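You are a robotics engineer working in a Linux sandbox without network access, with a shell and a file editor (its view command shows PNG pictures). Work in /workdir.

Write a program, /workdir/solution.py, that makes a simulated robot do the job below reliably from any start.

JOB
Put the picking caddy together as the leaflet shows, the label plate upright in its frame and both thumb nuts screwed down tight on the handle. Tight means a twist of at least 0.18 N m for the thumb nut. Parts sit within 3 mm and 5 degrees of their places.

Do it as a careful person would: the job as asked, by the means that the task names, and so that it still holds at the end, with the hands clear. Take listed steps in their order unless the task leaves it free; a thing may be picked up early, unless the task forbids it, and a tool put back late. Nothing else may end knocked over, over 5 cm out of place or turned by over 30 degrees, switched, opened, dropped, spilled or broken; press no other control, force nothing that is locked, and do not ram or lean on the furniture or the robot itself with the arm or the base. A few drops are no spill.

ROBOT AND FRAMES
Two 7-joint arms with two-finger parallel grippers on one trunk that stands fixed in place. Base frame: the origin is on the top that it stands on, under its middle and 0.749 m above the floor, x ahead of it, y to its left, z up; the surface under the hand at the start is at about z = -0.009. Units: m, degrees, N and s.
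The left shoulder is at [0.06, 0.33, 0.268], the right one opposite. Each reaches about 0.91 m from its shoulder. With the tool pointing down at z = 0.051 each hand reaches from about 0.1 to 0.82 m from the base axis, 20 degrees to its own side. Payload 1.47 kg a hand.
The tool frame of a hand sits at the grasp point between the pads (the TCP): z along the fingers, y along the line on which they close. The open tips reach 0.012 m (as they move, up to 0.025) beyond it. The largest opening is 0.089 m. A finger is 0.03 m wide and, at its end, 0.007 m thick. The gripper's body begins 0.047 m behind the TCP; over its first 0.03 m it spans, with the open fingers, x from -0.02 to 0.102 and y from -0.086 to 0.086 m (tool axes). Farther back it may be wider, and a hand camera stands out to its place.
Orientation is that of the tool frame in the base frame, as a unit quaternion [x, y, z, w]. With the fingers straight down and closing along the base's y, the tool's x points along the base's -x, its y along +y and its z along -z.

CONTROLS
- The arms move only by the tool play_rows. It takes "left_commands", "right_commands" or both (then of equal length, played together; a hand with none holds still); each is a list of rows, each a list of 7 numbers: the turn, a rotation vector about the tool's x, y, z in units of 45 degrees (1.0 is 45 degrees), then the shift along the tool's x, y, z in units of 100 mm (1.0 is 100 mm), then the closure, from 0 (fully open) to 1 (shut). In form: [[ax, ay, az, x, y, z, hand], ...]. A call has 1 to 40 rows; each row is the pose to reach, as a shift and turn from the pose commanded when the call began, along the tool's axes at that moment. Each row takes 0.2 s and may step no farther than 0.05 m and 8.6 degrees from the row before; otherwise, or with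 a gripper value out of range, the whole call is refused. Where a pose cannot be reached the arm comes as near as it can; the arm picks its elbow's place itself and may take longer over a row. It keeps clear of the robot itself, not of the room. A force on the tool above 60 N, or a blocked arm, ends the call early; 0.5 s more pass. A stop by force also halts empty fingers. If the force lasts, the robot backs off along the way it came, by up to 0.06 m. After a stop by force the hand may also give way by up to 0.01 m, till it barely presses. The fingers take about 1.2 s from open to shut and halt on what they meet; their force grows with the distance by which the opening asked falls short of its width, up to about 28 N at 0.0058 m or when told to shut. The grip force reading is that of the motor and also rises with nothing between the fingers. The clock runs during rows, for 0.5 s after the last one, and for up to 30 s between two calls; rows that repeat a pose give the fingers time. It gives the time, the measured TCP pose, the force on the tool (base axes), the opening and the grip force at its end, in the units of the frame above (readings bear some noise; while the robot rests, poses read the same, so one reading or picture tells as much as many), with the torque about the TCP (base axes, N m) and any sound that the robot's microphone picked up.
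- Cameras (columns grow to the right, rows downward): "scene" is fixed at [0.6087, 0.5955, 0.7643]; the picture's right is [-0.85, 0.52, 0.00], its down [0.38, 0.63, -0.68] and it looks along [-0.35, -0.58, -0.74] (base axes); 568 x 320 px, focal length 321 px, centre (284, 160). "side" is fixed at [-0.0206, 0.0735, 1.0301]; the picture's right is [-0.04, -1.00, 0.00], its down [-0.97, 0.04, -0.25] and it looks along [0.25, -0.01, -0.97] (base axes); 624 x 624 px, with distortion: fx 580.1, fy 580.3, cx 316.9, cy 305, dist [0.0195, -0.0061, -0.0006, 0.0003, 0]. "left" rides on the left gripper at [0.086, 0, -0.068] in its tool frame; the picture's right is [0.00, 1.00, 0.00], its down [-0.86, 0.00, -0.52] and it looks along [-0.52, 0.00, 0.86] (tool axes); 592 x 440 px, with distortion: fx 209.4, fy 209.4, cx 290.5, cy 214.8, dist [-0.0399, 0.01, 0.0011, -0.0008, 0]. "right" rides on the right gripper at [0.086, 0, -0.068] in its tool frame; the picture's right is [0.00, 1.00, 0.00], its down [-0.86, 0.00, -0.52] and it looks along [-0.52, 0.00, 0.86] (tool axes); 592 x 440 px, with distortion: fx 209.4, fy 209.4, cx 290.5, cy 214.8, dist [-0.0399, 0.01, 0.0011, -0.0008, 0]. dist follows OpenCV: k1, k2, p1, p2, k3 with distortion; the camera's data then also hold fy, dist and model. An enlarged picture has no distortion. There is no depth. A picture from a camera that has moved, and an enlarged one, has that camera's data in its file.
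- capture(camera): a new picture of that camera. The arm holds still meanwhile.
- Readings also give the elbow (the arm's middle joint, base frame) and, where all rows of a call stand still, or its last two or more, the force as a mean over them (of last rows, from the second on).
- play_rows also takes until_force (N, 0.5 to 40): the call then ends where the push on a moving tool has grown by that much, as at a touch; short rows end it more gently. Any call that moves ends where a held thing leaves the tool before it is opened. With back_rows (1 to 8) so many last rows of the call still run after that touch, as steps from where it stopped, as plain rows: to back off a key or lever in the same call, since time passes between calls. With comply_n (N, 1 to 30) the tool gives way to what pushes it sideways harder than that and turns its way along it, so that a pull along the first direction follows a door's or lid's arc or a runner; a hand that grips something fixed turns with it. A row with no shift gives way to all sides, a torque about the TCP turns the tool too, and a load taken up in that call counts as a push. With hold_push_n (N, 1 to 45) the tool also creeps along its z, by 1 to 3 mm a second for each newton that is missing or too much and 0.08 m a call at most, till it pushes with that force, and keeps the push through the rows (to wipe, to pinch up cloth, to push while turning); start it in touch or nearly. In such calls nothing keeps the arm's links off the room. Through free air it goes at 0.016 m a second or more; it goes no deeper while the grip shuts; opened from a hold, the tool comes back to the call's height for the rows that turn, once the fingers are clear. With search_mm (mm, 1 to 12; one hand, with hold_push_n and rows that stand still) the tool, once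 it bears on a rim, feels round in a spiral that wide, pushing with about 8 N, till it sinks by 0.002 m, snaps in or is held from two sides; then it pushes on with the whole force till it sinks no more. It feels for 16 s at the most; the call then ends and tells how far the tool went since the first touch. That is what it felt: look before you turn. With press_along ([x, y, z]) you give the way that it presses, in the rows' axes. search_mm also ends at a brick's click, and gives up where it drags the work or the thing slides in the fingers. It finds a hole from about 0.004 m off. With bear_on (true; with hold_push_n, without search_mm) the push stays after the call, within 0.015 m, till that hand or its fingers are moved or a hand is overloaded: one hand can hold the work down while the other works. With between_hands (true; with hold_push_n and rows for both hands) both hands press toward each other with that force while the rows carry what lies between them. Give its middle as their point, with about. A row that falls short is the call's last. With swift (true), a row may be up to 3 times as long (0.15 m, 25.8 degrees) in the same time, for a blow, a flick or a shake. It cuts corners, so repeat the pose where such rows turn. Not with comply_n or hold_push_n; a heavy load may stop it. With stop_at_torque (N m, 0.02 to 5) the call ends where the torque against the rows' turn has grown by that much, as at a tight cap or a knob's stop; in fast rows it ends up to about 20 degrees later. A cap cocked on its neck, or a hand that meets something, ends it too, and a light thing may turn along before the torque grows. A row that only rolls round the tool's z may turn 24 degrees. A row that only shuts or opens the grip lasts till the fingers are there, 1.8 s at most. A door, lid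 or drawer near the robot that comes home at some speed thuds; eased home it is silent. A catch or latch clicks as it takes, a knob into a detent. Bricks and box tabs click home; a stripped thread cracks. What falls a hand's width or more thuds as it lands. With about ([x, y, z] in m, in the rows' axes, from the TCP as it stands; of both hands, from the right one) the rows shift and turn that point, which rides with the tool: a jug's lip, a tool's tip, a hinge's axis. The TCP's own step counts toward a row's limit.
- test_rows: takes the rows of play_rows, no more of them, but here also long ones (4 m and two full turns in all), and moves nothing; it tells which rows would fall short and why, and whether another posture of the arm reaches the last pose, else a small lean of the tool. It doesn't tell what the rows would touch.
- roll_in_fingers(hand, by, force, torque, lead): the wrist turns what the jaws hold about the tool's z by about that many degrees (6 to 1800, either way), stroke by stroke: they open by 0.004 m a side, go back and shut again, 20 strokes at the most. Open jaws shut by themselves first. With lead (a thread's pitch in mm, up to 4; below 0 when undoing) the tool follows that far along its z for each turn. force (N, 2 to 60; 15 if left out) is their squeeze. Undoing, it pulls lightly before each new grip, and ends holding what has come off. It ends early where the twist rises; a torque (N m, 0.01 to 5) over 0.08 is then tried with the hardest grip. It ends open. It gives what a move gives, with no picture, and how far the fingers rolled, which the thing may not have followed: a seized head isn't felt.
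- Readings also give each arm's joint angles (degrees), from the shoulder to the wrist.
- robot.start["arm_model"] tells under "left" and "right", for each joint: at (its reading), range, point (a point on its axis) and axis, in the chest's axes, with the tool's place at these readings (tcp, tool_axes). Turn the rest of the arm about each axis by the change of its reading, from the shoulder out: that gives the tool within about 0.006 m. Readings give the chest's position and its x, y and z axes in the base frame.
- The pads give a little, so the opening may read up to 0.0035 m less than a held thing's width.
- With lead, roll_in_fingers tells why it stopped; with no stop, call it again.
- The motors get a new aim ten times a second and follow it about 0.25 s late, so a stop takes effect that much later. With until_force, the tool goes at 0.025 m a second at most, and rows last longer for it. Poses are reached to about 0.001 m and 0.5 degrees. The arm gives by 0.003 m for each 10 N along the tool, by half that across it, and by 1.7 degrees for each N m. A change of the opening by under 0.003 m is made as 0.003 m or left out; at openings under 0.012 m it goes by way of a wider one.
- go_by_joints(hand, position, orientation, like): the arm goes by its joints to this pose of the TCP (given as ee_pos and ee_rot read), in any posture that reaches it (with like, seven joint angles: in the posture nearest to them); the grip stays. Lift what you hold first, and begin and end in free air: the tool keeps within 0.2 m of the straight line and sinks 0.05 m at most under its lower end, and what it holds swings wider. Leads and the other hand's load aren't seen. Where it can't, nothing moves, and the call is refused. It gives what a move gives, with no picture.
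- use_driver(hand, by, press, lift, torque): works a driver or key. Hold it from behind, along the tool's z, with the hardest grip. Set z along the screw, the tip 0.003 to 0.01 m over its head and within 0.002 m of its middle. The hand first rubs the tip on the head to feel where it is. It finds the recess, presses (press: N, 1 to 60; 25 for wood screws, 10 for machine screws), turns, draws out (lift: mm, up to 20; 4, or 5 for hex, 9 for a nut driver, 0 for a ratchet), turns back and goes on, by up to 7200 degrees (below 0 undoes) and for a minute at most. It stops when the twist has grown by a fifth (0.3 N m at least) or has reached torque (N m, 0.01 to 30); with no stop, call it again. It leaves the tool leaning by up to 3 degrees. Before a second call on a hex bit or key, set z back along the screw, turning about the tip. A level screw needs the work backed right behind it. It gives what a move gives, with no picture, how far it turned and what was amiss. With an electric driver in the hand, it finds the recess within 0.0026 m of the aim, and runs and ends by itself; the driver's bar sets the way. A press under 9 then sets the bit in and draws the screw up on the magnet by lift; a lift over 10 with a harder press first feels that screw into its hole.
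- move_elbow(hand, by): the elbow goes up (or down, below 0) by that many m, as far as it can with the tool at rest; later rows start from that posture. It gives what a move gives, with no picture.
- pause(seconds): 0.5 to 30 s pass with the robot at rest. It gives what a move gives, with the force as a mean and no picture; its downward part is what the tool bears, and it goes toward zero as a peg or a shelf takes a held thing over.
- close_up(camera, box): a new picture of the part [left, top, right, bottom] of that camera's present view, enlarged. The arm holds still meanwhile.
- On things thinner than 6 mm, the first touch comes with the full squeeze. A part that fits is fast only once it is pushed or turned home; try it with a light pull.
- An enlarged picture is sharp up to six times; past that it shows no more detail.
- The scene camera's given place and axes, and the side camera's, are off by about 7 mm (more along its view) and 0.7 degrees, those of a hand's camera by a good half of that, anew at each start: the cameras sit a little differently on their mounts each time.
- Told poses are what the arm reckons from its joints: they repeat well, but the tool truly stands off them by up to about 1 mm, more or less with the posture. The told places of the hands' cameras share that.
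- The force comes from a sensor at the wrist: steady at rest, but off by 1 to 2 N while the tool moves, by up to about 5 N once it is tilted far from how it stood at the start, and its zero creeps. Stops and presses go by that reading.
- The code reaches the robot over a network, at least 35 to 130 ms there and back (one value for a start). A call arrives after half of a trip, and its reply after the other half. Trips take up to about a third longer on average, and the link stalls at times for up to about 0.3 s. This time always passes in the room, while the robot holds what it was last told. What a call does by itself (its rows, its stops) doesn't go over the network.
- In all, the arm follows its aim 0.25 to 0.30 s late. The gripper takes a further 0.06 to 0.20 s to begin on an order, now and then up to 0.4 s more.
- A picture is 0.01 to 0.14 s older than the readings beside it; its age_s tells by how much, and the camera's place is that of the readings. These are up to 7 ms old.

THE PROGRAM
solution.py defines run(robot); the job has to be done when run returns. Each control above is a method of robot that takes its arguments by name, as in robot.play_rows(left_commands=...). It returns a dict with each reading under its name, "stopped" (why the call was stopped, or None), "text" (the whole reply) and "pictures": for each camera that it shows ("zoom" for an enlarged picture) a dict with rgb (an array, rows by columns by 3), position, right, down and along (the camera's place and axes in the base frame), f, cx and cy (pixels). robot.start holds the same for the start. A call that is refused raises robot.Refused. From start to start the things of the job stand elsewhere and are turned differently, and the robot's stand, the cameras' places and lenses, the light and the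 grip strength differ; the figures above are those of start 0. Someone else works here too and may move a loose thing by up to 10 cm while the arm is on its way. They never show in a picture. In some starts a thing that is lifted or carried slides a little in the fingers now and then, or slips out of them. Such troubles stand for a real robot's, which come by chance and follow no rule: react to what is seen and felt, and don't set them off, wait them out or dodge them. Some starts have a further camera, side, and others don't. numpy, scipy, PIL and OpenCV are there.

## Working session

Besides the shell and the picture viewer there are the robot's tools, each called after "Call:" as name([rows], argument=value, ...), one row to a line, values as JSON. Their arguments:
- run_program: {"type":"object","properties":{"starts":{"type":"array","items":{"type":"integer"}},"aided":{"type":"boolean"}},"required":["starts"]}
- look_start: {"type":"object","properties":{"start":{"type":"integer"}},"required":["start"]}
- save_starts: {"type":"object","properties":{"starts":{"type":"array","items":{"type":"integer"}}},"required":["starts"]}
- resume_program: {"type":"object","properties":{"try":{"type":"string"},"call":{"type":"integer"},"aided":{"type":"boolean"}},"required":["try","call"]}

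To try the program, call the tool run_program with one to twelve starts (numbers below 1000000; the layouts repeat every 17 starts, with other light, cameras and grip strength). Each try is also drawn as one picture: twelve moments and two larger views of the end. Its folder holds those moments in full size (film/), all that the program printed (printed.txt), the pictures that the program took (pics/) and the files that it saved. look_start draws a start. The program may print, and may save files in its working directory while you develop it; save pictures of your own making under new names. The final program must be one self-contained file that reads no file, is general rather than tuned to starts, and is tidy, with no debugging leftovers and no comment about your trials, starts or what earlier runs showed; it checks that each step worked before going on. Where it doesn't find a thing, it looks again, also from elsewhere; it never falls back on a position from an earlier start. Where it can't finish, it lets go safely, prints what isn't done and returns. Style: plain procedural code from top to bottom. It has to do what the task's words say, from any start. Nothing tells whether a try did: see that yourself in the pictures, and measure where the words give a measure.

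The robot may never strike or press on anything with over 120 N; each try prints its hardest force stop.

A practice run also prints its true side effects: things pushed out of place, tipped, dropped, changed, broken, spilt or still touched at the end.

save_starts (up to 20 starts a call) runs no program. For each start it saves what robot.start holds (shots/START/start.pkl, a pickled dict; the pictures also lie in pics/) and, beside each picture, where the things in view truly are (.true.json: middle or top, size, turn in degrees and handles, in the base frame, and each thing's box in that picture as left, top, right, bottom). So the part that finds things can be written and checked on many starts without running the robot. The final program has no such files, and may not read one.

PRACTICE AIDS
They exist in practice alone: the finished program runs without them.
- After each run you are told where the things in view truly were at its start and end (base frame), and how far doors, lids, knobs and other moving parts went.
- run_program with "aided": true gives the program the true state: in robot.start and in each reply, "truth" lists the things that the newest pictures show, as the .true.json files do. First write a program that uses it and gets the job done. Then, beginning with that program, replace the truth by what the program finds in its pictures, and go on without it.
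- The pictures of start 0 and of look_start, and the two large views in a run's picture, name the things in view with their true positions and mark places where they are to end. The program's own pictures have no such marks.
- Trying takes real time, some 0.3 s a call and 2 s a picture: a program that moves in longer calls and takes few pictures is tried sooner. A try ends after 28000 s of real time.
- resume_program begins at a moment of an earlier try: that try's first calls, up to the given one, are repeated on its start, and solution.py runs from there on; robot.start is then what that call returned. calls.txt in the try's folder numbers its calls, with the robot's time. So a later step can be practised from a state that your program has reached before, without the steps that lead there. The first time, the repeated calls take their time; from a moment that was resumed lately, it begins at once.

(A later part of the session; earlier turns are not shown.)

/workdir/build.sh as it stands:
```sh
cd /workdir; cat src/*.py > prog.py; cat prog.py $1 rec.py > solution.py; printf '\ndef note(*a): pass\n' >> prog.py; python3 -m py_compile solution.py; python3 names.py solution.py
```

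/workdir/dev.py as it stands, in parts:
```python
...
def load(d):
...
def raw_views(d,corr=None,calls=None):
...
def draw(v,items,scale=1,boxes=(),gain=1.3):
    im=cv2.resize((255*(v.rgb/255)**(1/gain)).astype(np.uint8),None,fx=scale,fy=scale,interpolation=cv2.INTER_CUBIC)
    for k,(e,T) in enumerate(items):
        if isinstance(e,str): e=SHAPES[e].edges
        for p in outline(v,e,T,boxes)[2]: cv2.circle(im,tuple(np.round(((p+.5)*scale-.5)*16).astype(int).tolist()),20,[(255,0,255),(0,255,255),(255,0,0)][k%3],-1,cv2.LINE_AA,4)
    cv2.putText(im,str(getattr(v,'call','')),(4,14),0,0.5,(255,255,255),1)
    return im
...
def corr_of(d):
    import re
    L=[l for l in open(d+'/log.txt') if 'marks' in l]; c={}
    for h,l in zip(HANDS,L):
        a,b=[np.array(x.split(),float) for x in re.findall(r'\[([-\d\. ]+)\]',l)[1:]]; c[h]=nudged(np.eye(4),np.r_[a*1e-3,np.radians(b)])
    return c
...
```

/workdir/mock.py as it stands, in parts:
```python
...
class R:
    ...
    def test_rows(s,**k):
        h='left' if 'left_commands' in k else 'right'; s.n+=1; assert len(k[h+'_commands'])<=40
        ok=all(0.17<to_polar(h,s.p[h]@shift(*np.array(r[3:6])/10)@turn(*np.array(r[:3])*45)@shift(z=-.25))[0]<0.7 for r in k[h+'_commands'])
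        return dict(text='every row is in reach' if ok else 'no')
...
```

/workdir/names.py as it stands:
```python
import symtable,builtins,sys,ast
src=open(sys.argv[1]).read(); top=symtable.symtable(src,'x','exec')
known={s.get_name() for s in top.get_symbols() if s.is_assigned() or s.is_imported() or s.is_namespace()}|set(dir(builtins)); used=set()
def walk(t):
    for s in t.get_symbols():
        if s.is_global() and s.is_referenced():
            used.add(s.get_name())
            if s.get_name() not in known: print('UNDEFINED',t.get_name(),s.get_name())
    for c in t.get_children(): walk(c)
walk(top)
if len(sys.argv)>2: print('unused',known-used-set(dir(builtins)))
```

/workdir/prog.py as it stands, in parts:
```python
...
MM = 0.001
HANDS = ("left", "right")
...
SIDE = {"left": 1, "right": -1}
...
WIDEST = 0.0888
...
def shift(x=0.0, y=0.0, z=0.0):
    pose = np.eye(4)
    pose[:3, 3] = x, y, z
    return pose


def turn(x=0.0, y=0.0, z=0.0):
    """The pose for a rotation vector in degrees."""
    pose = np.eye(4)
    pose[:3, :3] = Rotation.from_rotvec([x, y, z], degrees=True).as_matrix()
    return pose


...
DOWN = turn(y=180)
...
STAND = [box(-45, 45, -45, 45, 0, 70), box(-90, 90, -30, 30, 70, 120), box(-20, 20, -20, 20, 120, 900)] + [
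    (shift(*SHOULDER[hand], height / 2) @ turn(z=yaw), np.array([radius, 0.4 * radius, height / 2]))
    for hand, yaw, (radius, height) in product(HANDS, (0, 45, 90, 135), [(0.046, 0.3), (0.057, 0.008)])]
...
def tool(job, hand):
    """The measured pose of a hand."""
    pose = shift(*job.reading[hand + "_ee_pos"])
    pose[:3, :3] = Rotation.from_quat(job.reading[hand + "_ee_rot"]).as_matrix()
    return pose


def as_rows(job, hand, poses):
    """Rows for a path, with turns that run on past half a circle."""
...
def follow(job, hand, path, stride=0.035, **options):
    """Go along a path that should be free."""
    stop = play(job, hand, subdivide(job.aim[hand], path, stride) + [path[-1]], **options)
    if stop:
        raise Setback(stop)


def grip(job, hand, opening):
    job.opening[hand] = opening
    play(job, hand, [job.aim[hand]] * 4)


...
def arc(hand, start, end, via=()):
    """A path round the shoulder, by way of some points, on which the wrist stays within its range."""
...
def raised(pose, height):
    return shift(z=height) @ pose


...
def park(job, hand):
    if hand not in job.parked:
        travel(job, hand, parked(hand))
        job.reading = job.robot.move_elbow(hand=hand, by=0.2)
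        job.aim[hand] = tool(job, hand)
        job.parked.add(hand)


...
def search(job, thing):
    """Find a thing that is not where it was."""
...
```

```bash
cd /workdir && python3 tab.py 014 "SETBACK|FEEL|table|CRASH|LOST|hand[0-9]" | cut -c1-420
```

```text
== runs/014_start0
   done 8
[70] part r seat0.0 R[3. -0.1 0]0.76 T[0 -0.9 0]0.64 H[0 0 0]0.61 h[1.1 0.5 0.6] down 63.7 |[88] play stopped in row 10 (right hand): it sank and bears again, or is held from two sides; the commanded po| FEEL[-2.5 -0.6 -0.4] in z36.6 t0 R[0 -0.8 -3.]0.75
[100] part l seat0.3 R[3. -0.3 0]0.84 |[104] SETBACK partition it is not where it was| |[117] SETBACK partition it is nowhere to be seen|
[121] divi l seat0.0 R[0 -1.8 0]0.63 T[1.3 0.2 0]0.46 H[0 0.1 0]0.88 h[0.4 1. 0.5] down 63.2 |[135] play stopped in row 10 (left hand): it sank and bears again, or is held from two sides; the commanded po| FEEL[0 -1.7 -0.4] in z35.6 t0 R[0 -1.6 -1.4]0.81 OK
[164] divi l seat0.0 R[-0.4 -1.1 0]0.67 T[0.9 -0.8 0]0.48 H[0 0.1 0]0.87 h[0 0.7 0.4] down 63.8 |[178] play stopped in row 10 (left hand): it sank and bears again, or is held from two sides; the commanded po| FEEL[-1.2 -0.6 -0.1] in z35.6 t0 R[0 -0.6 -0.4]0.87 OK
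[287] nut r seat0.7 R[0.3 -2.2 0]0.72 T[-0.4 1.3 0]0.45 H[0 -0.1 0.6]0.73 h[0.4 0.4 0.6] down 10.4 |[301] play stopped in row 10 (right hand): it sank and bears again, or is held from two sides; the commanded p| FEEL[-0.7 -0.7 5.2] in z91.6 t0 r1050 r910 r204! R[0 0 0.1]0.42 OK
== runs/014_start3
   done 6
[167] divi r seat1.0 R[-3. 0.5 0]0.82 T[-0.4 -0.1 0]0.33 H[0 0 0]0.62 h[-3.2 -0.2 4.9] down 67.7 |[183] play stopped in row 10 (right hand): it sank and bears again, or is held from two sides; the commanded p| FEEL[4.1 -0.3 5.] in z36.7 t1 R[0 -0.4 5.8]0.72
[213] divi l seat0.3 R[-0.5 0.2 0]0.65 T[-0.7 0.4 0]0.35 H[0 0 0]0.63 h[0.2 -0.4 -0.1] down 62.6 |[227] play stopped in row 10 (left hand): it sank and bears again, or is held from two sides; the commanded po| FEEL[1.7 0.8 -0.1] in z36.7 t0 R[0 0.9 2.5]0.77
[260] divi r seat1.0 R[2.6 -0.1 0]0.84 T[-0.7 -0.2 0]0.25 H[0 0 0]0.77 h[1.3 -0.2 2.2] down 64.7 |[274] play 62.2 0.8 [3.5, -2.7, 4.4] 0.0031 []| FEEL[-3.3 2.1 2.6] in z36.7 t0 |[277] play 5.1 1.3 [-0.1, 0.1, 0.2] 0.018 []| R[0 1.8 2.1]0.8
[307] divi l seat0.9 R[2.9 0.9 0]0.55 T[-0.5 0.5 0]0.8 H[0 0.4 0]0.53 h[-2.7 -0.7 0.3] down 64.1 |[323] play stopped in row 10 (left hand): it sank and bears again, or is held from two sides; the commanded po| FEEL[-2.5 -0.5 0] in z36.7 t0 R[0 -0.4 0.1]0.64 OK
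[381] nut l seat6.4 R[3.5 1.2 0]0.02 |[384] SETBACK nut it is not where it was| |[406] search [-18.5 -47.3 0.3]| |[598] SETBACK nut no hand can take it| |[613] search [0.1 0.1 0.5]| |[808] SETBACK nut no hand can take it| |[811] play 3.8 0.4 [-0.8, -0.1, -0.3] 0.0888 []| |[823] search [0 0 -0.2]| |[1020] SETBACK nut no hand can take it|
== runs/014_start5
   done 7
[119] divi l seat0.8 R[0 0 0]0.81 T[-0.7 0.5 0]0.57 H[0 -0.1 0]0.56 h[-1.2 0 4.7] down 66.1 |[135] play 63.3 1.1 [4.4, 6.4, 9.1] 0.0032 []| FEEL[2.8 2.6 2.9] in z35.2 t0 |[138] play 5.6 0.1 [0.0, 0.1, 0.0] 0.0179 []| R[0 -0.5 -0.5]0.52 |[139] SETBACK divider it is not in its place| |[152] search [5.1 2.8 -0.3]|
[156] divi l seat1.0 R[-0.9 0.2 0]0.6 T[-0.2 -1.5 0]0.47 H[0 0.1 0]0.55 h[1.9 0.6 1.4] down 63.5 |[170] play stopped in row 10 (left hand): it sank and bears again, or is held from two sides; the commanded po| FEEL[-1.4 1.2 -0.6] in z35.2 t0 R[0 0.5 0.9]0.74 OK
[219] divi l seat0.0 R[-2.1 -0.2 0]0.62 |[226] play stopped in row 4 (left hand): the held thing left the tool; the commanded pose is now the measured | |[226] SETBACK divider it slipped out of the fingers| |[239] search [-10.8 14.1 -98.7]|
[366] nut r table9.9 R[-2. 0.4 0]0.66 down 2.5
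[379] nut r seat0.3 R[-2.4 -2.5 0]0.75 T[-0.3 0.5 0]0.45 H[0 -0.2 0.4]0.78 h[-0.1 -0.5 0.5] down 9.7 |[394] play 4.9 0.8 [-9.1, 8.0, 8.4] 0.0265 []| FEEL[1.8 -0.3 5.1] in z91.2 t0 r1080 r940 r141! R[0 0 -0.5]0.22 |[401] SETBACK nut it is not in its place| |[414] SETBACK nut it is nowhere to be seen|
[452] nut r table6.9 R[-0.7 -0.2 0]0.75 down -0.1
[488] nut r table7.2 R[-0.3 0.4 0]0.75 down 0.1
[541] nut r table6.9 R[0.3 -0.3 0]0.75 down -0.5
[594] nut r table6.9 R[-1. -0.5 0]0.75 down -0.3
== runs/014_start6
   done 4
[70] part r seat0.9 R[3.9 -0.3 0]0.51 T[0.7 -0.4 0]0.45 H[0 -0.2 0]0.54 h[-3.9 0.4 -0.4] down 50.3 |[89] play stopped in row 10 (right hand): it sank and bears again, or is held from two sides; the commanded po| FEEL[1.9 0.3 34.3] stuck z74.1 t19 T[-0.2 -1. 0]0.36 H[0 -1.2 0]0.37 h[-6.8 1.2 -1.9] down 58.8 |[101] play stopped in row 10 (right hand): it sank and bears again, or is held from two sides; the commanded p|
[118] part l hand15.1 H[11.6 1.3 0]0.5
[132] part l hand11.1
[135] part l hand11.7
[146] divi r seat2.7 R[5.1 -1.3 0]0.26 |[150] SETBACK divider it is not where it was| |[163] SETBACK divider it is nowhere to be seen|
[167] divi r seat2.9 R[-0.6 1.3 0]0.25 |[170] SETBACK divider it is not where it was| |[183] search [-0.2 3.6 -1.3]|
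[214] divi l seat2.2 R[0 1. 0]0.49 |[217] SETBACK divider it is not where it was| |[230] search [21.5 50.2 0.1]|
[234] divi l seat0.0 R[9.4 0.4 0]0.33 T[-1. -0.5 0]0.51 H[0 0.3 0]0.38 h[-12. 0 0.7] down 0.4 in z36.1 t0 R[0 0.6 -6.2]0.47 |[252] SETBACK divider it is not in its place| |[265] search [-12.2 0 0.6]|
[312] divi l seat0.2 R[-5.2 1.1 0]0.34 |[315] SETBACK divider it is not where it was| |[328] SETBACK divider it is nowhere to be seen|
[334] labe r seat4.7 R[-4.8 -0.2 0]0.43 T[-0.2 -0.2 0]0.55 H[0 0 0]0.44 h[-4.4 0 1.] down 29.8 |[349] play stopped in row 10 (right hand): it sank and bears again, or is held from two sides; the commanded p| FEEL[7.2 -0.7 -0.1] in z59.1 t1 R[0 -0.5 -3.3]0.71
[356] labe r seat5.5 R[1.3 -0.3 0]0.6 |[363] SETBACK label the fingers did not get it| |[389] search [3.9 10.6 -21.4]| |[389] SETBACK label no hand can take it| |[402] play 2.4 2.5 [-0.1, -0.2, 0.2] 0.0888 []| |[419] search [0.5 -0.6 -1.2]| |[419] SETBACK label no hand can take it|
[472] nut r seat0.7 R[-0.9 1.4 0]0.69 T[-0.1 0 0]0.44 H[0 0.1 0.1]0.68 h[-0.3 0.1 -0.5] down 5.9 in z92.1 t0 r1080 r940 r139! R[0 0 -7.1]0.18 |[492] SETBACK nut it is not in its place| |[505] SETBACK nut it is nowhere to be seen|
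== runs/014_start8
   done 8
[70] part r seat0.0 R[3. 0.1 0]0.84 T[0.4 -0.5 0]0.64 H[0 -0.1 0]0.82 h[2.5 -0.4 -1.4] down 64.6 |[88] play stopped in row 10 (right hand): it sank and bears again, or is held from two sides; the commanded po| FEEL[-3.2 -0.3 -0.5] in z38.9 t0 R[0 -0.4 -3.6]0.86
[306] labe l seat4.7 R[-0.5 -0.6 0]0.66 T[1. 0 0]0.48 H[0 -0.2 0]0.64 h[0.7 1. -1.5] down 26.9 |[321] play stopped in row 10 (left hand): it sank and bears again, or is held from two sides; the commanded po| FEEL[2. -1.5 0.1] in z59.9 t1 R[0 -1.2 4.5]0.7
[400] nut r table10.4 R[1.6 -2. 0]0.69 down -0.6
[413] nut r seat0.5 R[-2. -0.1 0]0.77 T[0.3 -0.1 0]0.74 H[0 -0.7 -0.2]0.78 h[0.5 -0.9 -0.9] down 5.9 in z92.9 t0 r1080 r940 r147! R[0 0 -2.1]0.18 |[434] SETBACK nut it is not in its place| |[447] SETBACK nut it is nowhere to be seen|
[519] nut r table9.6 R[1.4 -0.3 0]0.77 down -1.2
[532] nut r seat1.3 R[-1.7 -0.3 0]0.78 T[-1.3 -0.1 0]0.61 H[0 -0.3 -4.8]0.75 h[0.9 -1.6 -2.] down 10.2 |[546] play stopped in row 10 (right hand): it sank and bears again, or is held from two sides; the commanded p| FEEL[1.6 -1.3 5.8] in z92.9 t0 r1080 r910 r144! R[0 0 0]0.32 OK
== runs/014_start9
   done 5
[122] divi l seat1.0 R[0.4 -1.3 0]0.62 T[-0.7 1. 0]0.47 H[0 -0.4 0]0.62 h[-1.7 0.4 9.] down 72. |[138] play stopped in row 10 (left hand): it sank and bears again, or is held from two sides; the commanded po| FEEL[0 -0.6 8.2] in z34.8 t0 R[0 -0.6 2.7]0.87
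[229] divi l seat0.9 R[0.4 0.1 0]0.83 T[-0.2 -1.5 0]0.41 H[0 -0.3 0]0.68 h[-1. 0.2 5.5] down 69. |[245] play stopped in row 10 (left hand): it sank and bears again, or is held from two sides; the commanded po| FEEL[-1.1 -0.6 5.2] in z34.8 t0 R[0 -0.5 3.5]0.85
[252] divi l seat1.0 R[0 0.7 0]0.85 T[0.8 0.6 0]0.49 H[0 0.4 0]0.77 h[-0.6 0.1 4.3] down 67.1 |[266] play stopped in row 10 (left hand): it sank and bears again, or is held from two sides; the commanded po| FEEL[-1. 0 3.1] in z34.8 t0 R[0 0 2.7]0.86
[313] labe l seat0.9 R[-0.3 -0.8 0]0.76 T[0.1 -0.1 0]0.54 H[0 -0.3 0]0.71 h[1.2 0.2 0.9] down 27.3 |[328] play 27.9 0.4 [1.7, -1.6, 8.4] 0.0028 []| FEEL[-0.3 2.1 -0.5] in z57.8 t1 |[331] play 4.3 0.5 [0.4, 0.1, -0.1] 0.0179 []| R[0 -1.5 -0.4]0.33 |[332] SETBACK label it is not in its place| |[345] SETBACK label it is nowhere to be seen|
[382] hand l seat0.3 R[-3.4 0.5 0]0.37 T[0.7 0.6 0]0.51 H[0 0 4.9]0.36 h[-4.9 0.4 1.] down 17.3 |[400] play stopped in row 10 (left hand): it sank and bears again, or is held from two sides; the commanded po| FEEL[3.6 0.3 -0.9] in z102.8 t0 R[0 0.4 0.6]0.53 OK
[412] nut r seat1.0 R[-0.5 -0.6 0]0.75 T[-1. 1.7 0]0.63 H[0 -0.1 -0.4]0.73 h[-0.7 0 1.6] down 6.5 in z90.8 t0 r1080 r950 r145! R[0 0 -1.6]0.65 OK |[462] SETBACK nut no hand can take it| |[514] search [0.8 -0.5 -1.]| |[555] SETBACK nut no hand can take it| |[597] search [0.1 0.1 0.1]| |[638] SETBACK nut no hand can take it| |[672] play 5.9 0.7 [0.1, 0.5, 0.1] 0.0888 []| |[680] search [-0.1 0 -0.1]| |[721] SETBACK nut 
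== runs/014_start13
   done 5
[70] part r seat0.0 R[3. -0.1 0]0.78 T[0.5 -0.6 0]0.5 H[0 0 0]0.78 h[2.7 0.2 -0.9] down 65.5 |[88] play stopped in row 10 (right hand): it sank and bears again, or is held from two sides; the commanded po| FEEL[-2.2 -0.5 0.1] in z38. t0 R[0 -0.7 -3.]0.8
[100] part l seat0.3 R[0 0.7 0]0.8 |[108] play stopped in row 5 (left hand): the held thing left the tool; the commanded pose is now the measured | |[108] SETBACK partition it slipped out of the fingers| |[121] search [-1.8 1. -98.4]|
[153] part r seat1.3 R[-3. -0.8 0]0.74 T[0.5 -1.3 0]0.51 H[0 -0.1 0]0.55 h[-3.6 0.1 -5.] down 61.9 |[171] play stopped in row 10 (right hand): it sank and bears again, or is held from two sides; the commanded p| FEEL[4.4 -0.4 -4.8] in z38. t0 R[0 -0.4 -0.6]0.84 OK
[204] divi l seat0.6 R[0 0.1 0]0.81 |[211] play stopped in row 5 (left hand): the held thing left the tool; the commanded pose is now the measured | |[211] SETBACK divider it slipped out of the fingers| |[224] search [-2.1 0 -99.6]|
[228] divi l seat1.0 R[3. -0.5 0]0.77 T[-0.3 0 0]0.67 H[0 -0.5 0]0.58 h[4.3 0.4 -1.2] down 65.5 |[243] play stopped in row 10 (left hand): it sank and bears again, or is held from two sides; the commanded po| FEEL[-4.6 -1. -0.2] in z37. t0 R[0 -0.7 3.3]0.85
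[294] divi l seat0.4 R[-3. 0 0]0.84 |[301] play stopped in row 5 (left hand): the held thing left the tool; the commanded pose is now the measured | |[301] SETBACK divider it slipped out of the fingers| |[314] search [-1.9 -0.4 -99.3]|
[383] divi l seat0.5 R[-3. 0.2 0]0.86 T[-0.1 -1. 0]0.51 H[0 0.2 0]0.82 h[-3.1 -0.9 2.1] down 68. |[398] play stopped in row 10 (left hand): it sank and bears again, or is held from two sides; the commanded po| FEEL[1.6 -0.4 3.3] in z37. t0 R[0 -0.1 4.5]0.59
[427] divi l seat1.5 R[0 0.2 0]0.79 |[434] play stopped in row 24 (left hand): the held thing left the tool; the commanded pose is now the measured| |[434] SETBACK divider it slipped out of the fingers|
[438] labe l seat4.2 R[2.3 0.4 0]0.43 T[-0.8 0.8 0]0.69 H[0 0.1 0]0.7 h[-1.9 -0.5 0.3] down 29.2 |[453] play stopped in row 10 (left hand): it sank and bears again, or is held from two sides; the commanded po| FEEL[-2.5 -1.3 0] in z60 t0 R[0 -1.2 1.4]0.78 OK
[541] nut r table10.2 R[1.5 -0.6 0]0.62 down 0.2
[554] nut r seat1.0 R[-1.6 -2. 0]0.75 T[-0.1 -0.7 0]0.65 H[0 0.2 -0.4]0.75 h[0.4 0.8 -0.8] down 11.8 |[569] play stopped in row 10 (right hand): it sank and bears again, or is held from two sides; the commanded p| FEEL[-0.9 -1.4 6.1] in z92. t0 r1080 r990 r90! R[0 0 -3.2]0.26 |[576] SETBACK nut it is not in its place| |[589] SETBACK nut it is nowhere to be seen|
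[597] nut l seat0.7 R[-0.4 -0.1 0]0.74 T[-0.7 -1.7 0]0.53 H[0 0.1 -0.2]0.81 h[1.4 -0.8 -1.1] down 5.6 in z92. t0 r1080 r900 r182! R[0 0 -1.3]0.18 |[619] SETBACK nut it is not in its place| |[632] SETBACK nut it is nowhere to be seen|
== runs/014_start14
   done 4
[230] divi l seat1.0 R[3. 0 0]0.86 T[-0.2 -0.4 0]0.36 H[0 0.3 0]0.68 h[-3.6 0 4.] down 68.1 |[246] play stopped in row 10 (left hand): it sank and bears again, or is held from two sides; the commanded po| FEEL[-1.4 0.4 4.] in z36.4 t0 R[0 0 4.7]0.7
[253] divi l seat1.3 R[3. -0.1 0]0.84 T[-1.3 0.2 0]0.48 H[0 0.5 0]0.78 h[-3.5 0.4 3.5] down 71.2 |[269] play stopped in row 10 (left hand): it sank and bears again, or is held from two sides; the commanded po| FEEL[-4.6 0.3 4.2] in z36.4 t1 R[0 -0.1 3.2]0.82
[297] divi l seat0.7 R[0 -0.1 0]0.87 T[0 -0.3 0]0.43 H[0 0 0]0.59 h[0.6 0 10.3] |[312] SETBACK divider it slipped out of the fingers| |[325] search [0.8 0.1 -22.3]|
[394] divi l seat0.4 R[-3. -0.1 0]0.86 T[0.5 -0.5 0]0.49 H[0 0 0]0.84 h[-1.3 0.5 1.7] down 67.5 |[409] play stopped in row 10 (left hand): it sank and bears again, or is held from two sides; the commanded po| FEEL[0.3 -0.8 2.5] in z36.4 t0 R[0 -0.8 2.6]0.85
[438] divi l seat1.4 R[3. 0.2 0]0.87 |[445] play stopped in row 4 (left hand): the held thing left the tool; the commanded pose is now the measured | |[445] SETBACK divider it slipped out of the fingers|
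[449] labe l seat3.7 R[6.9 1.7 0]0.43 T[-0.5 2.2 0]0.43 H[0 0 0]0.71 h[-5.4 0.5 0.9] down 35.2 |[464] play 9.1 0.8 [2.3, -3.5, 6.7] 0.0032 []| FEEL[-2.2 3.9 27.6] stuck z88.4 t5 |[466] play 5.9 0.2 [0.0, 0.0, -0.5] 0.0028 []| T[-0.4 0.1 0]0.52 H[0 0.3 0]0.62 h[-6.6 0.4 0.6] down 27. |[474] play 4.9 0.9 [-1.6, -0.1, 7.4] 0.0032 []| FEEL[3.5 -2.9 25.1] stuck z86.4 t9 T[0 0.7 0]0.32 H[0 -0.2 0]0.56 h[-8.5 1. 0.1] down 2
[486] labe l hand19.3
[490] labe r hand13.9 H[1.3 -1.9 0]0.37
[503] labe r hand13.6
[537] nut r seat1.9 R[-1.4 0.1 0]0.65 T[-0.5 -0.4 0]0.54 H[0 -0.2 -0.1]0.67 h[1. 0.7 -0.8] down 10.8 |[552] play stopped in row 10 (right hand): it sank and bears again, or is held from two sides; the commanded p| FEEL[-2.1 -1.5 5.9] in z92.4 t0 r1080 r950 r147! R[0 0 -0.6]0.39 OK
[562] nut r seat2.0 R[0.8 0.3 0]0.74 T[0 -1.5 0]0.51 H[0 0 -0.3]0.68 h[1.4 -0.5 -0.5] down 10.6 |[577] play stopped in row 10 (right hand): it sank and bears again, or is held from two sides; the commanded p| FEEL[1.1 0.1 6.1] in z92.4 t0 r1070 r900 r183! R[0 0 -0.1]0.53 OK
== runs/014_start15
   done 8
[193] divi r seat0.7 R[-3. -1.1 0]0.85 T[-0.5 -0.6 0]0.37 H[0 -0.2 0]0.69 h[-3.1 1.1 2.8] down 68.5 |[207] play stopped in row 10 (right hand): it sank and bears again, or is held from two sides; the commanded p| FEEL[2.5 -0.4 4.1] in z37.3 t1 R[0 -0.2 2.]0.83 OK |[213] play 3.4 0.6 [0.4, -0.1, 0.2] 0.018 []|
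[344] hand l seat0.8 R[1.9 0.9 0]0.53 T[0.8 1.2 0]0.71 H[0 0 3.4]0.52 h[0.9 0.2 -1.5] down 18.7 |[362] play 19.8 1.4 [-0.7, -2.2, 4.9] 0.0158 []| FEEL[1. -0.5 -1.1] in z105.3 t0 |[365] play 2.1 1.1 [-0.2, 0.3, 0.0] 0.0356 []| R[0 0.1 2.2]0.44 OK
[371] nut l seat2.0 R[-0.7 -0.5 0]0.74 T[0.4 -0.4 0]0.55 H[0 -0.1 -3.9]0.67 h[0.9 0.7 -1.2] down 11.4 |[385] play stopped in row 10 (left hand): it sank and bears again, or is held from two sides; the commanded po| FEEL[-3.5 -0.1 6.4] in z93.3 t0 r1050 r900 r206! R[0 0 4.2]0.24 |[392] SETBACK nut it is not in its place| |[405] SETBACK nut it is nowhere to be seen|
[409] nut l seat4.2 R[-1.1 -1.2 0]0.64 T[-0.6 0.9 0]0.63 H[0 -0.3 -4.]0.7 h[1.5 0.6 -1.] down 10.8 |[424] play stopped in row 10 (left hand): it sank and bears again, or is held from two sides; the commanded po| FEEL[-0.3 0.9 6.1] in z93.3 t0 r1060 r710 r361! R[0 0 0.3]0.73 OK
== runs/014_start16
   done 3
[100] part l seat0.3 R[3. 0.2 0]0.74 T[0.1 0 0]0.47 H[0 -0.3 0]0.69 h[-1.7 -0.1 -3.7] down 62. |[118] play 66.4 0.3 [-1.8, -3.1, 7.1] 0.0039 []| FEEL[-2.2 0.8 -4.4] in z38.1 t0 R[0 1.2 -1.]0.84 OK
[235] divi l seat0.4 R[0 -0.3 0]0.85 T[0.1 0.5 0]0.49 H[0 -0.3 0]0.67 h[-1.7 -0.9 2.9] down 67.9 |[250] play stopped in row 10 (left hand): it sank and bears again, or is held from two sides; the commanded po| FEEL[2.1 1.4 3.9] in z37.1 t0 R[0 1.2 3.6]0.83
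[322] divi l seat0.8 R[-0.1 0 0]0.87 T[0.3 0 0]0.44 H[0 -0.4 0]0.66 h[-0.5 -1. 2.9] down 66.5 |[338] play 63.1 0.9 [-1.6, -1.2, 7.1] 0.0027 []| FEEL[-1.6 0.3 3.4] in z37.1 t0 |[341] play 3.2 0.1 [0.6, 0.5, 0.2] 0.018 []| R[0 0.2 4.2]0.79
[345] divi l seat1.0 R[0.6 0.3 0]0.83 T[1.2 -0.3 0]0.62 H[0 -0.3 0]0.58 h[0.5 0.1 3.5] down 66.6 |[360] play 62.6 0.8 [3.4, -2.3, 6.2] 0.0033 []| FEEL[1.3 0.4 4.] in z37.1 t0 |[363] play 6.6 0.3 [0.3, 0.5, 0.2] 0.018 []| R[0 0.3 2.7]0.84
[411] divi l seat0.5 R[-3. 0.3 0]0.79 T[-1.1 0.2 0]0.38 H[0 -0.5 0]0.7 h[-3.6 -0.2 3.9] down 70.8 |[426] play stopped in row 10 (left hand): it sank and bears again, or is held from two sides; the commanded po| FEEL[4.5 -1.5 4.4] in z37.1 t1 R[0 -0.9 3.4]0.84
[455] divi l seat1.5 R[3. 0.1 0]0.8 T[-0.5 -0.4 0]0.4 H[0 0.4 0]0.79 h[-4.4 -1.2 4.1] down 70 |[470] play stopped in row 10 (left hand): it sank and bears again, or is held from two sides; the commanded po| FEEL[-1.8 0.5 4.6] in z37.1 t0 R[0 0.1 6.]0.8
[529] nut r seat0.3 R[0.3 4.2 0]0.04 |[532] SETBACK nut it is not where it was| |[545] search [-54.1 -0.6 1.3]|
[552] nut l seat0.6 R[0 0.8 0]0.77 T[0 -0.5 0]0.44 H[0 0 -0.4]0.78 h[-0.1 -0.2 0.3] down 7.4 in z93.1 t0 r1050 r890 r206! R[0 0 2.2]0.19 |[573] SETBACK nut it is not in its place| |[586] SETBACK nut it is nowhere to be seen|
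[599] nut r table13.0 R[0.3 -0.3 0]0.75 down 0.5
[649] nut l seat1.9 R[-1.3 -0.5 0]0.72 T[0 -0.4 0]0.51 H[0 -0.1 -0.6]0.79 h[1. -0.7 -0.4] down 11.7 |[664] play stopped in row 10 (left hand): it sank and bears again, or is held from two sides; the commanded po| FEEL[1.1 2.3 6.3] in z93.1 t0 r1080 r900 r182! R[0 0 2.8]0.19 |[671] SETBACK nut it is not in its place| |[684] SETBACK nut it is nowhere to be seen|
```

```bash
cd /workdir && cat >> dev.py <<'EOF'
def fits(d,kinds,lo=0,hi=1e9):
    N=[n for n in pickle.load(open(d+'/notes.pkl','rb')) if n[1]=='refit' and n[2] in kinds and lo<=n[0]<=hi]
    V={v.call:v for v in raw_views(d,corr_of(d),{c for n in N for c in range(n[0]-n[4]+1,n[0]+1)})}
    return [SimpleNamespace(call=n[0],kind=n[2],held=n[3],views=[V[c] for c in range(n[0]-n[4]+1,n[0]+1) if c in V],before=n[5],pose=n[6],tub=n[7],boxes=n[8],play=n[9],pivot=n[10],d=d) for n in N]
def grid(ims,cols,name='pics/m.png'):
    h=max(i.shape[0] for i in ims); w=max(i.shape[1] for i in ims); ims=[np.pad(i,((0,h-i.shape[0]),(0,w-i.shape[1]),(0,0))) for i in ims]
    ims+=[0*ims[0]]*(-len(ims)%cols); Image.fromarray(np.vstack([np.hstack(ims[k:k+cols]) for k in range(0,len(ims),cols)])).save(name)
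EOF
cat > t12.py <<'EOF'
from dev import *
import re,collections
for s,lo,hi in ((9,430,462),(3,406,598),(5,455,488)):
    c=collections.Counter(n[2]+' '+re.sub(r'row[ \d,]+','',n[4])[22:100].split('short by')[0]+' '+str(round(float(re.search(r'by ([\d.]+) m',n[4]).group(1)),2)) for n in pickle.load(open('runs/014_start%d/notes.pkl'%s,'rb')) if n[1]=='reach' and lo<=n[0]<=hi)
    print(s,c.most_common(8))
ims=[]
for s,lo,hi in ((0,121,135),(16,649,664)):
    r=fits('runs/014_start%d'%s,('tub',),lo,hi)[0]; print(len(r.views))
    ims+=[draw(v,[('tub',r.pose)],1,r.boxes) for v in r.views]
grid(ims[:6],2)
EOF
python3 t12.py; grep -h "table\b" runs/014_start{0,3,5,6,8,9,13,14,15,16}/log.txt | grep -v plan
```

```text
9 [("right short: (: the arm would meet the robot's body;  0.05", 5), ("right short: (: the arm would meet the robot's body;  0.01", 4), ("right short: (: the arm would meet the robot's body;  0.17", 3), ("right short: (: the arm would meet the robot's body;  0.12", 2), ("right short: (: the arm would meet the robot's body;  0.07", 2), ('left hort: (: the arm would meet the other arm;  0.07', 2), ('left hort: (: the arm would meet the other arm;  0.09', 2), ("right short: (: the arm would meet the robot's body;  0.14", 1)]
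3 [("right short: (: the arm would meet the robot's body;  0.17", 22), ("left hort: (: the arm would meet the robot's body;  0.17", 22), ("right short: (: the arm would meet the robot's body;  0.09", 14), ("right short: (: the arm would meet the robot's body;  0.13", 14), ("left hort: (: the arm would meet the robot's body;  0.09", 14), ("left hort: (: the arm would meet the robot's body;  0.13", 14), ("right short: (: the arm would meet the robot's body;  0.06", 11), ("right short: (: the arm would meet the robot's body;  0.05", 8)]
5 []
2
4
[66] table -0.0086 [-2.8  0.4 -0.2  1.2  0.6  2.5 -1.6  0.6 -0.8  0.3 -0.7]
[66] table -0.0077 [-3.2 -0.4  1.2  1.6  1.7  0.4 -3.9 -1.2 -0.3  0.3  0.7]
[66] table -0.0032 [-3.1  1.2  0.4  0.5  1.2  1.3 -1.5 -2.3 -0.6  0.3 -0.4]
[66] table -0.0091 [-1.9 -0.6  0.9  2.   2.5  1.8 -1.7 -1.9 -0.5  0.6  0.3]
[66] table -0.0019 [-1.5  0.3  1.2  1.6  1.4  1.2 -0.7 -0.2 -0.1  1.  -1.2]
[66] table -0.0028 [-3.   0.3  1.1  0.9  1.3  1.3 -6.  -1.  -0.6  0.4  0.1]
[66] table -0.009 [-3.8  0.6  0.4  1.5  1.4  1.9  0.1 -0.7 -0.8 -0.1  0.3]
[66] table -0.0034 [-2.  -0.8  0.4  1.2  0.3  1.4  0.3  0.2  0.8  1.1  0.3]
[66] table -0.0073 [-2.2 -1.2  0.6  1.5  3.1  2.6 -0.4 -1.1  0.1  0.3  0.7]
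[66] table -0.0061 [-2.6 -0.9  2.3  1.7  1.7  2.7 -0.6  0.1  0.2  0.3  0.9]
```

View /workdir/pics/m.png

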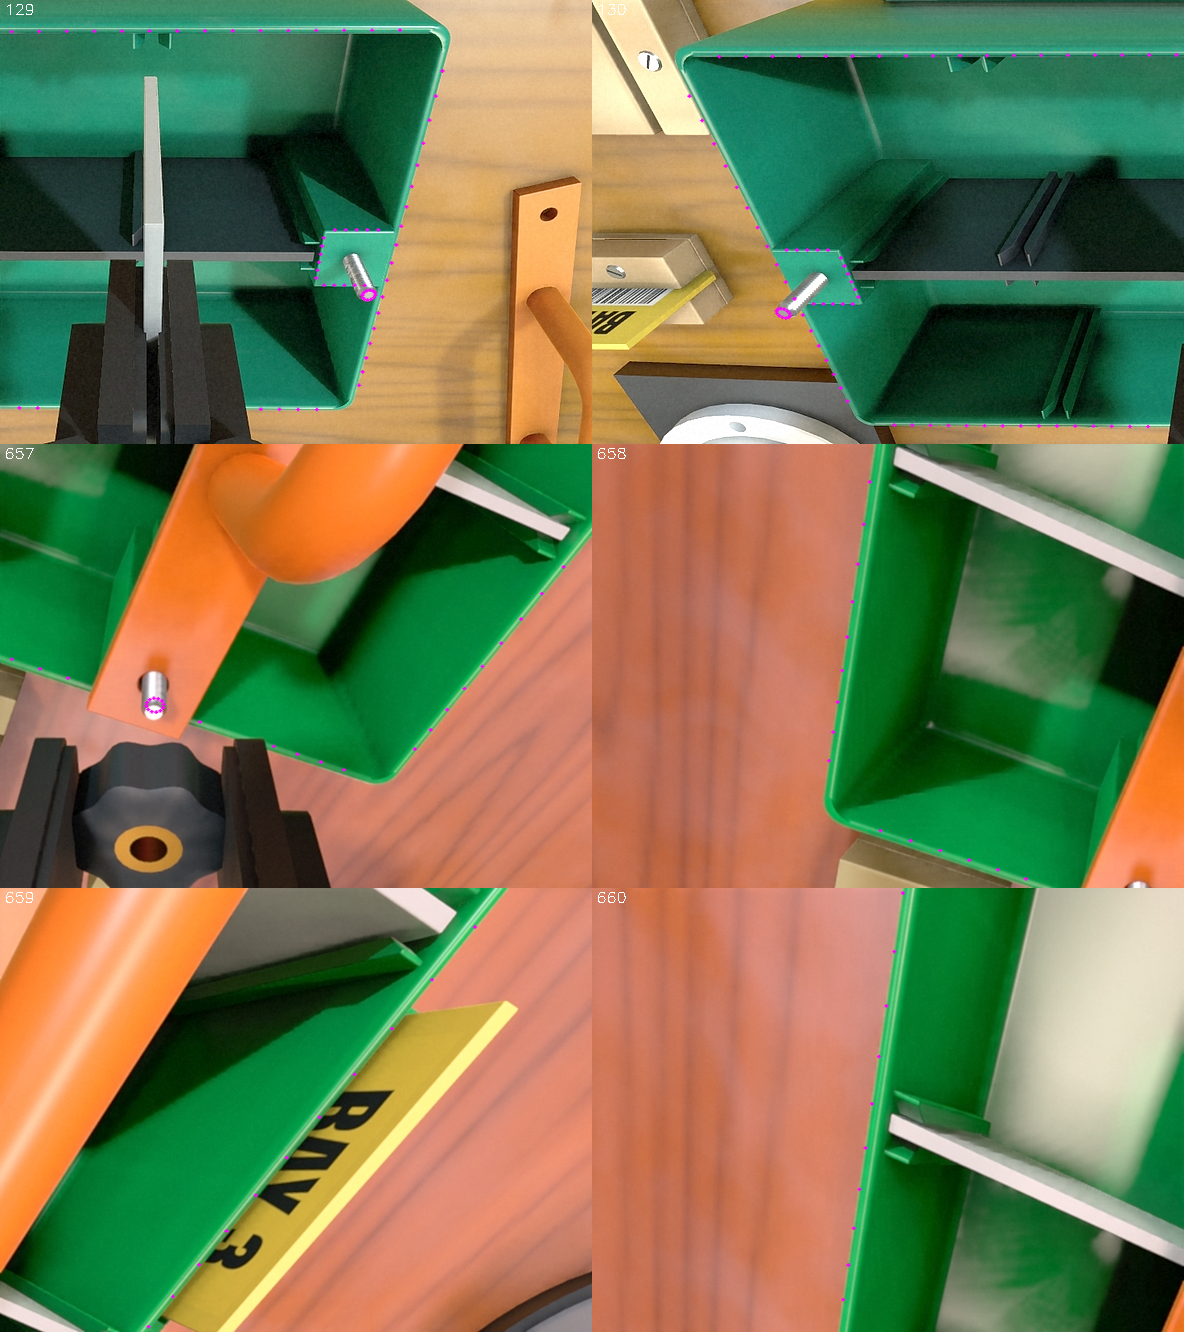

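```bash
cd /workdir && python3 - <<'EOF'
import pickle,collections
for s,lo,hi in ((5,462,488),(3,406,440)):
    start,log=pickle.load(open('runs/014_start%d/rec.pkl'%s,'rb'))
    for k,(n,a,r) in list(enumerate(log))[lo:hi][:14]: print(k+1,n,[(k[0],len(v)) for k,v in a.items() if 'comm' in k],(r if isinstance(r,str) else r['text'])[:150] if n=='test_rows' else '')
EOF
cat > x1.py <<'EOF'

def run(robot):
    import re
    job = SimpleNamespace(robot=robot, reading=robot.start, opening=dict.fromkeys(HANDS, WIDEST), parked=set(), things=[], fixtures=list(STAND), table=-5 * MM, held=None)
    job.aim = {hand: tool(job, hand) for hand in HANDS}
    for hand in HANDS:
        up = raised(job.aim[hand], max(0.32 - job.aim[hand][2, 3], 0))
        follow(job, hand, [up, up @ turn(z=job.reading[hand + "_joint angles"][6] * SIDE[hand] / 3)])
        park(job, hand)
    for hand, opening in (("right", 0.04), ("right", 0.033), ("right", 0.0), ("left", 0.033), ("left", 0.0)):
        grip(job, hand, opening)
        for bearing in (48, 80):
          for yaw in (0, 45, -45, 90, -90, 180):
            out = []
            for pitch, roll in ((0, 0), (15, 0), (30, 0), (42, 0), (55, 0), (-15, 0), (-30, 0), (-42, 0), (-55, 0)):
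                def P(r, z=0.0): return shift(0.06, -0.33) @ turn(z=bearing) @ shift(r, 0, 0.002 + z + 0.012 * abs(np.sin(np.radians(pitch)))) @ turn(z=180 + yaw) @ DOWN @ turn(y=pitch) @ shift(z=-0.025)
                path = arc(hand, job.aim[hand], P(0.25, 0.2)); n = len(path)
                rs = np.arange(0.16, 0.05, -0.005)
                try: text = robot.test_rows(**as_rows(job, hand, path + [P(r) for r in rs]))["text"]
                except robot.Refused: out.append('R'); continue
                m = re.search(r"row (\d+): (.*?);", text)
                out.append('all' if not m else '  x ' if int(m.group(1)) <= n + 1 else '%3d%s' % (round(rs[int(m.group(1)) - n - 2] * 1e3), m.group(2)[-4]))
            if any('x' not in o for o in out): print(hand, opening, bearing, '%4d' % yaw, *out)
EOF
sh build.sh x1.py
```

```text
463 test_rows [('l', 3)] every row is in reach
464 play_rows [('l', 4)] 
465 move_elbow [] 
466 test_rows [('r', 3)] every row is in reach
467 test_rows [('r', 4)] every row is in reach
468 test_rows [('r', 4)] every row is in reach
469 test_rows [('r', 5)] every row is in reach
470 test_rows [('r', 3)] every row is in reach
471 test_rows [('r', 4)] every row is in reach
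472 test_rows [('r', 5)] every row is in reach
473 test_rows [('r', 6)] every row is in reach
474 test_rows [('r', 4)] every row is in reach
475 test_rows [('r', 5)] every row is in reach
476 test_rows [('r', 8)] every row is in reach
407 play_rows [('r', 4)] 
408 test_rows [('r', 9)] every row is in reach
409 test_rows [('r', 10)] every row is in reach
410 test_rows [('r', 14)] right hand would fall short: row 11, 12 (row 11: the arm would meet the robot's body; short by 0.085 m and 0.0 degrees; another posture of the arm rea
411 test_rows [('r', 14)] right hand would fall short: row 11, 12 (row 11: the arm would meet the robot's body; short by 0.126 m and 0.0 degrees; another posture of the arm rea
412 test_rows [('r', 14)] right hand would fall short: row 11, 12 (row 11: the arm would meet the robot's body; short by 0.165 m and 0.0 degrees; another posture of the arm rea
413 test_rows [('r', 14)] right hand would fall short: row 11, 12 (row 11: the arm would meet the robot's body; short by 0.085 m and 0.0 degrees; another posture of the arm rea
414 test_rows [('r', 14)] right hand would fall short: row 11, 12 (row 11: the arm would meet the robot's body; short by 0.126 m and 0.0 degrees; another posture of the arm rea
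415 test_rows [('r', 14)] right hand would fall short: row 11, 12 (row 11: the arm would meet the robot's body; short by 0.165 m and 0.0 degrees; another posture of the arm rea
416 test_rows [('r', 15)] right hand would fall short: row 11, 12 (row 11: the arm would meet the robot's body; short by 0.085 m and 0.0 degrees; another posture of the arm rea
417 test_rows [('r', 15)] right hand would fall short: row 11, 12 (row 11: the arm would meet the robot's body; short by 0.126 m and 0.0 degrees; another posture of the arm rea
418 test_rows [('r', 15)] right hand would fall short: row 11, 12 (row 11: the arm would meet the robot's body; short by 0.165 m and 0.0 degrees; another posture of the arm rea
419 test_rows [('r', 15)] right hand would fall short: row 11, 12 (row 11: the arm would meet the robot's body; short by 0.085 m and 0.0 degrees; another posture of the arm rea
420 test_rows [('r', 15)] right hand would fall short: row 11, 12 (row 11: the arm would meet the robot's body; short by 0.126 m and 0.0 degrees; another posture of the arm rea
```

Call:
run_program(starts=[9], aided=true)

```text
start 9: the program ran to its end; ended at 79 s after 553 calls; force stops 0; side effects: none; picture: runs/015_start9/film.png
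truly, at the start (base frame, m): long partition middle [0.355, -0.365, 0.035], turned -97.0 degrees; short divider middle [0.387, 0.255, 0.033], turned -7.0 degrees; short divider middle [0.381, 0.205, 0.033], turned -7.0 degrees; short divider middle [0.375, 0.156, 0.033], turned -7.0 degrees; short divider middle [0.37, 0.106, 0.033], turned -7.0 degrees; label plate middle [0.267, 0.173, 0.026], turned -97.0 degrees; carry handle middle [0.468, -0.438, 0.028], turned -100.0 degrees; thumb nut middle [0.118, -0.266, 0.004], turned -7.0 degrees; thumb nut middle [0.293, -0.315, 0.004], turned 172.0 degrees; leaflet middle [0.63, -0.074, 0.129], turned -107.0 degrees; caddy tub middle [0.284, -0.08, 0.041], turned -97.0 degrees
truly, at the end (base frame, m): long partition middle [0.355, -0.365, 0.035], turned -97.0 degrees; short divider middle [0.387, 0.255, 0.033], turned -7.0 degrees; short divider middle [0.381, 0.205, 0.033], turned -7.0 degrees; short divider middle [0.375, 0.156, 0.033], turned -7.0 degrees; short divider middle [0.37, 0.106, 0.033], turned -7.0 degrees; label plate middle [0.267, 0.173, 0.026], turned -97.0 degrees; carry handle middle [0.468, -0.438, 0.028], turned -100.0 degrees; thumb nut middle [0.118, -0.266, 0.004], turned -7.0 degrees; thumb nut middle [0.293, -0.315, 0.004], turned 172.0 degrees
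[553] left 0.0 80  180   x  140b 100b  75b  65b   x    x    x    x
```

```bash
cd /workdir && cut -d' ' -f2- runs/015*/log.txt
```

```text
right 0.04 48    0   x    x    x    x    x  105b  80b  75b  75b
right 0.04 48   45   x    x    x    x    x  120b 100b  90b  85b
right 0.04 48  -45   x    x    x    x    x  120b 100b  95b  95b
right 0.04 48   90   x    x  150b 140b 135b 160d 135b 120b 110b
right 0.04 48  -90   x    x  135b 125b 110b   x  150b 140b 135b
right 0.04 48  180   x  145b 105b  80b  75b   x    x    x    x 
right 0.04 80    0   x    x    x    x    x  105b  75b  70b  65b
right 0.04 80   45   x    x    x    x    x  125b   x    x    x 
right 0.04 80  -45   x    x    x    x    x  120b  95b  90b  85b
right 0.04 80   90   x    x  140b 135b 130b   x  135b   x    x 
right 0.04 80  -90   x    x  135b   x    x    x  140b 135b 130b
right 0.04 80  180   x  140b 105b  75b  65b   x    x    x    x 
right 0.033 48    0   x    x    x    x    x  105b  80b  80b  75b
right 0.033 48   45   x    x    x    x    x  120b 100b  85b  85b
right 0.033 48  -45   x    x    x    x    x  120b  95b  95b  90b
right 0.033 48   90   x    x  150b 140b 130b 160d 130b 120b 110b
right 0.033 48  -90   x    x  130b 120b 110b   x  145b 140b 130b
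right 0.033 48  180   x  145b 105b  80b  75b   x    x    x    x 
right 0.033 80    0   x    x    x    x    x  105b  75b  70b  65b
right 0.033 80   45   x    x    x    x    x  125b   x    x    x 
right 0.033 80  -45   x    x    x    x    x  120b  90b  85b  85b
right 0.033 80   90   x    x  135b 135b 125b 160d 135b   x    x 
right 0.033 80  -90   x    x  130b   x    x    x  135b 135b 125b
right 0.033 80  180   x  140b 105b  75b  65b   x    x    x    x 
right 0.0 48    0   x    x    x    x    x  105b  80b  75b  75b
right 0.0 48   45   x    x    x    x    x  120b  85b  80b  75b
right 0.0 48  -45   x    x    x    x    x  120b  85b  80b  80b
right 0.0 48   90   x    x  130b 125b 120b 160d 120b 110b 100b
right 0.0 48  -90   x    x  120b 110b 105b   x  130b 125b 120b
right 0.0 48  180   x  145b 105b  80b  75b   x    x    x    x 
right 0.0 80    0   x    x    x    x    x  105b  70b  70b  65b
right 0.0 80   45   x    x    x    x    x  125b   x    x    x 
right 0.0 80  -45   x    x    x    x    x  120b  80b  75b  70b
right 0.0 80   90   x    x  120b 120b 115b 160d 115b   x    x 
right 0.0 80  -90   x    x  115d   x    x    x  120b 120b 115b
right 0.0 80  180   x  140b 105b  75b  65b   x    x    x    x 
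left 0.033 48    0   x    x    x    x    x  105   80b  75b  70b
left 0.033 48   45   x    x    x    x    x  120   90b  85b  80b
left 0.033 48  -45   x    x    x    x    x  105   95b  90b  90b
left 0.033 48   90   x  145b 140b 145c   x  155  130b 120b 110b
left 0.033 48  -90   x  160  135b 120b 110b 145b 140b 150c   x 
left 0.033 48  180   x  140b 105b  75b  70b   x    x    x    x 
left 0.033 80    0   x    x    x    x    x   95   70b  70b  65b
left 0.033 80   45   x    x    x    x    x   95b   x    x    x 
left 0.033 80  -45   x    x    x    x    x  120   90b  85b  80b
left 0.033 80   90   x  160  135b 130b 125b 135  130    x    x 
left 0.033 80  -90   x  130  130    x    x  160  135b 130b 125b
left 0.033 80  180   x  140b 100b  75b  65b   x    x    x    x 
left 0.0 48    0   x    x    x    x    x  105   80b  75b  70b
left 0.0 48   45   x    x    x    x    x  120   80b  80b  75b
left 0.0 48  -45   x    x    x    x    x  105   85b  80b  75b
left 0.0 48   90   x  130b 125b 150c   x  160  115b 105b  95b
left 0.0 48  -90   x  160  120b 110b  95b 135  125b 150c   x 
left 0.0 48  180   x    x  105b  75b  70b   x    x    x    x 
left 0.0 80    0   x    x    x    x    x   95   70b  70b  65b
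left 0.0 80   45   x    x    x    x    x   95b   x    x    x 
left 0.0 80  -45   x    x    x    x    x  120   80b  70b  70b
left 0.0 80   90   x  160  120b 115b 110b 120b 120b   x    x 
left 0.0 80  -90   x  120b 120b   x    x  160  120b 115b 110b
left 0.0 80  180   x  140b 100b  75b  65b   x    x    x    x 
```

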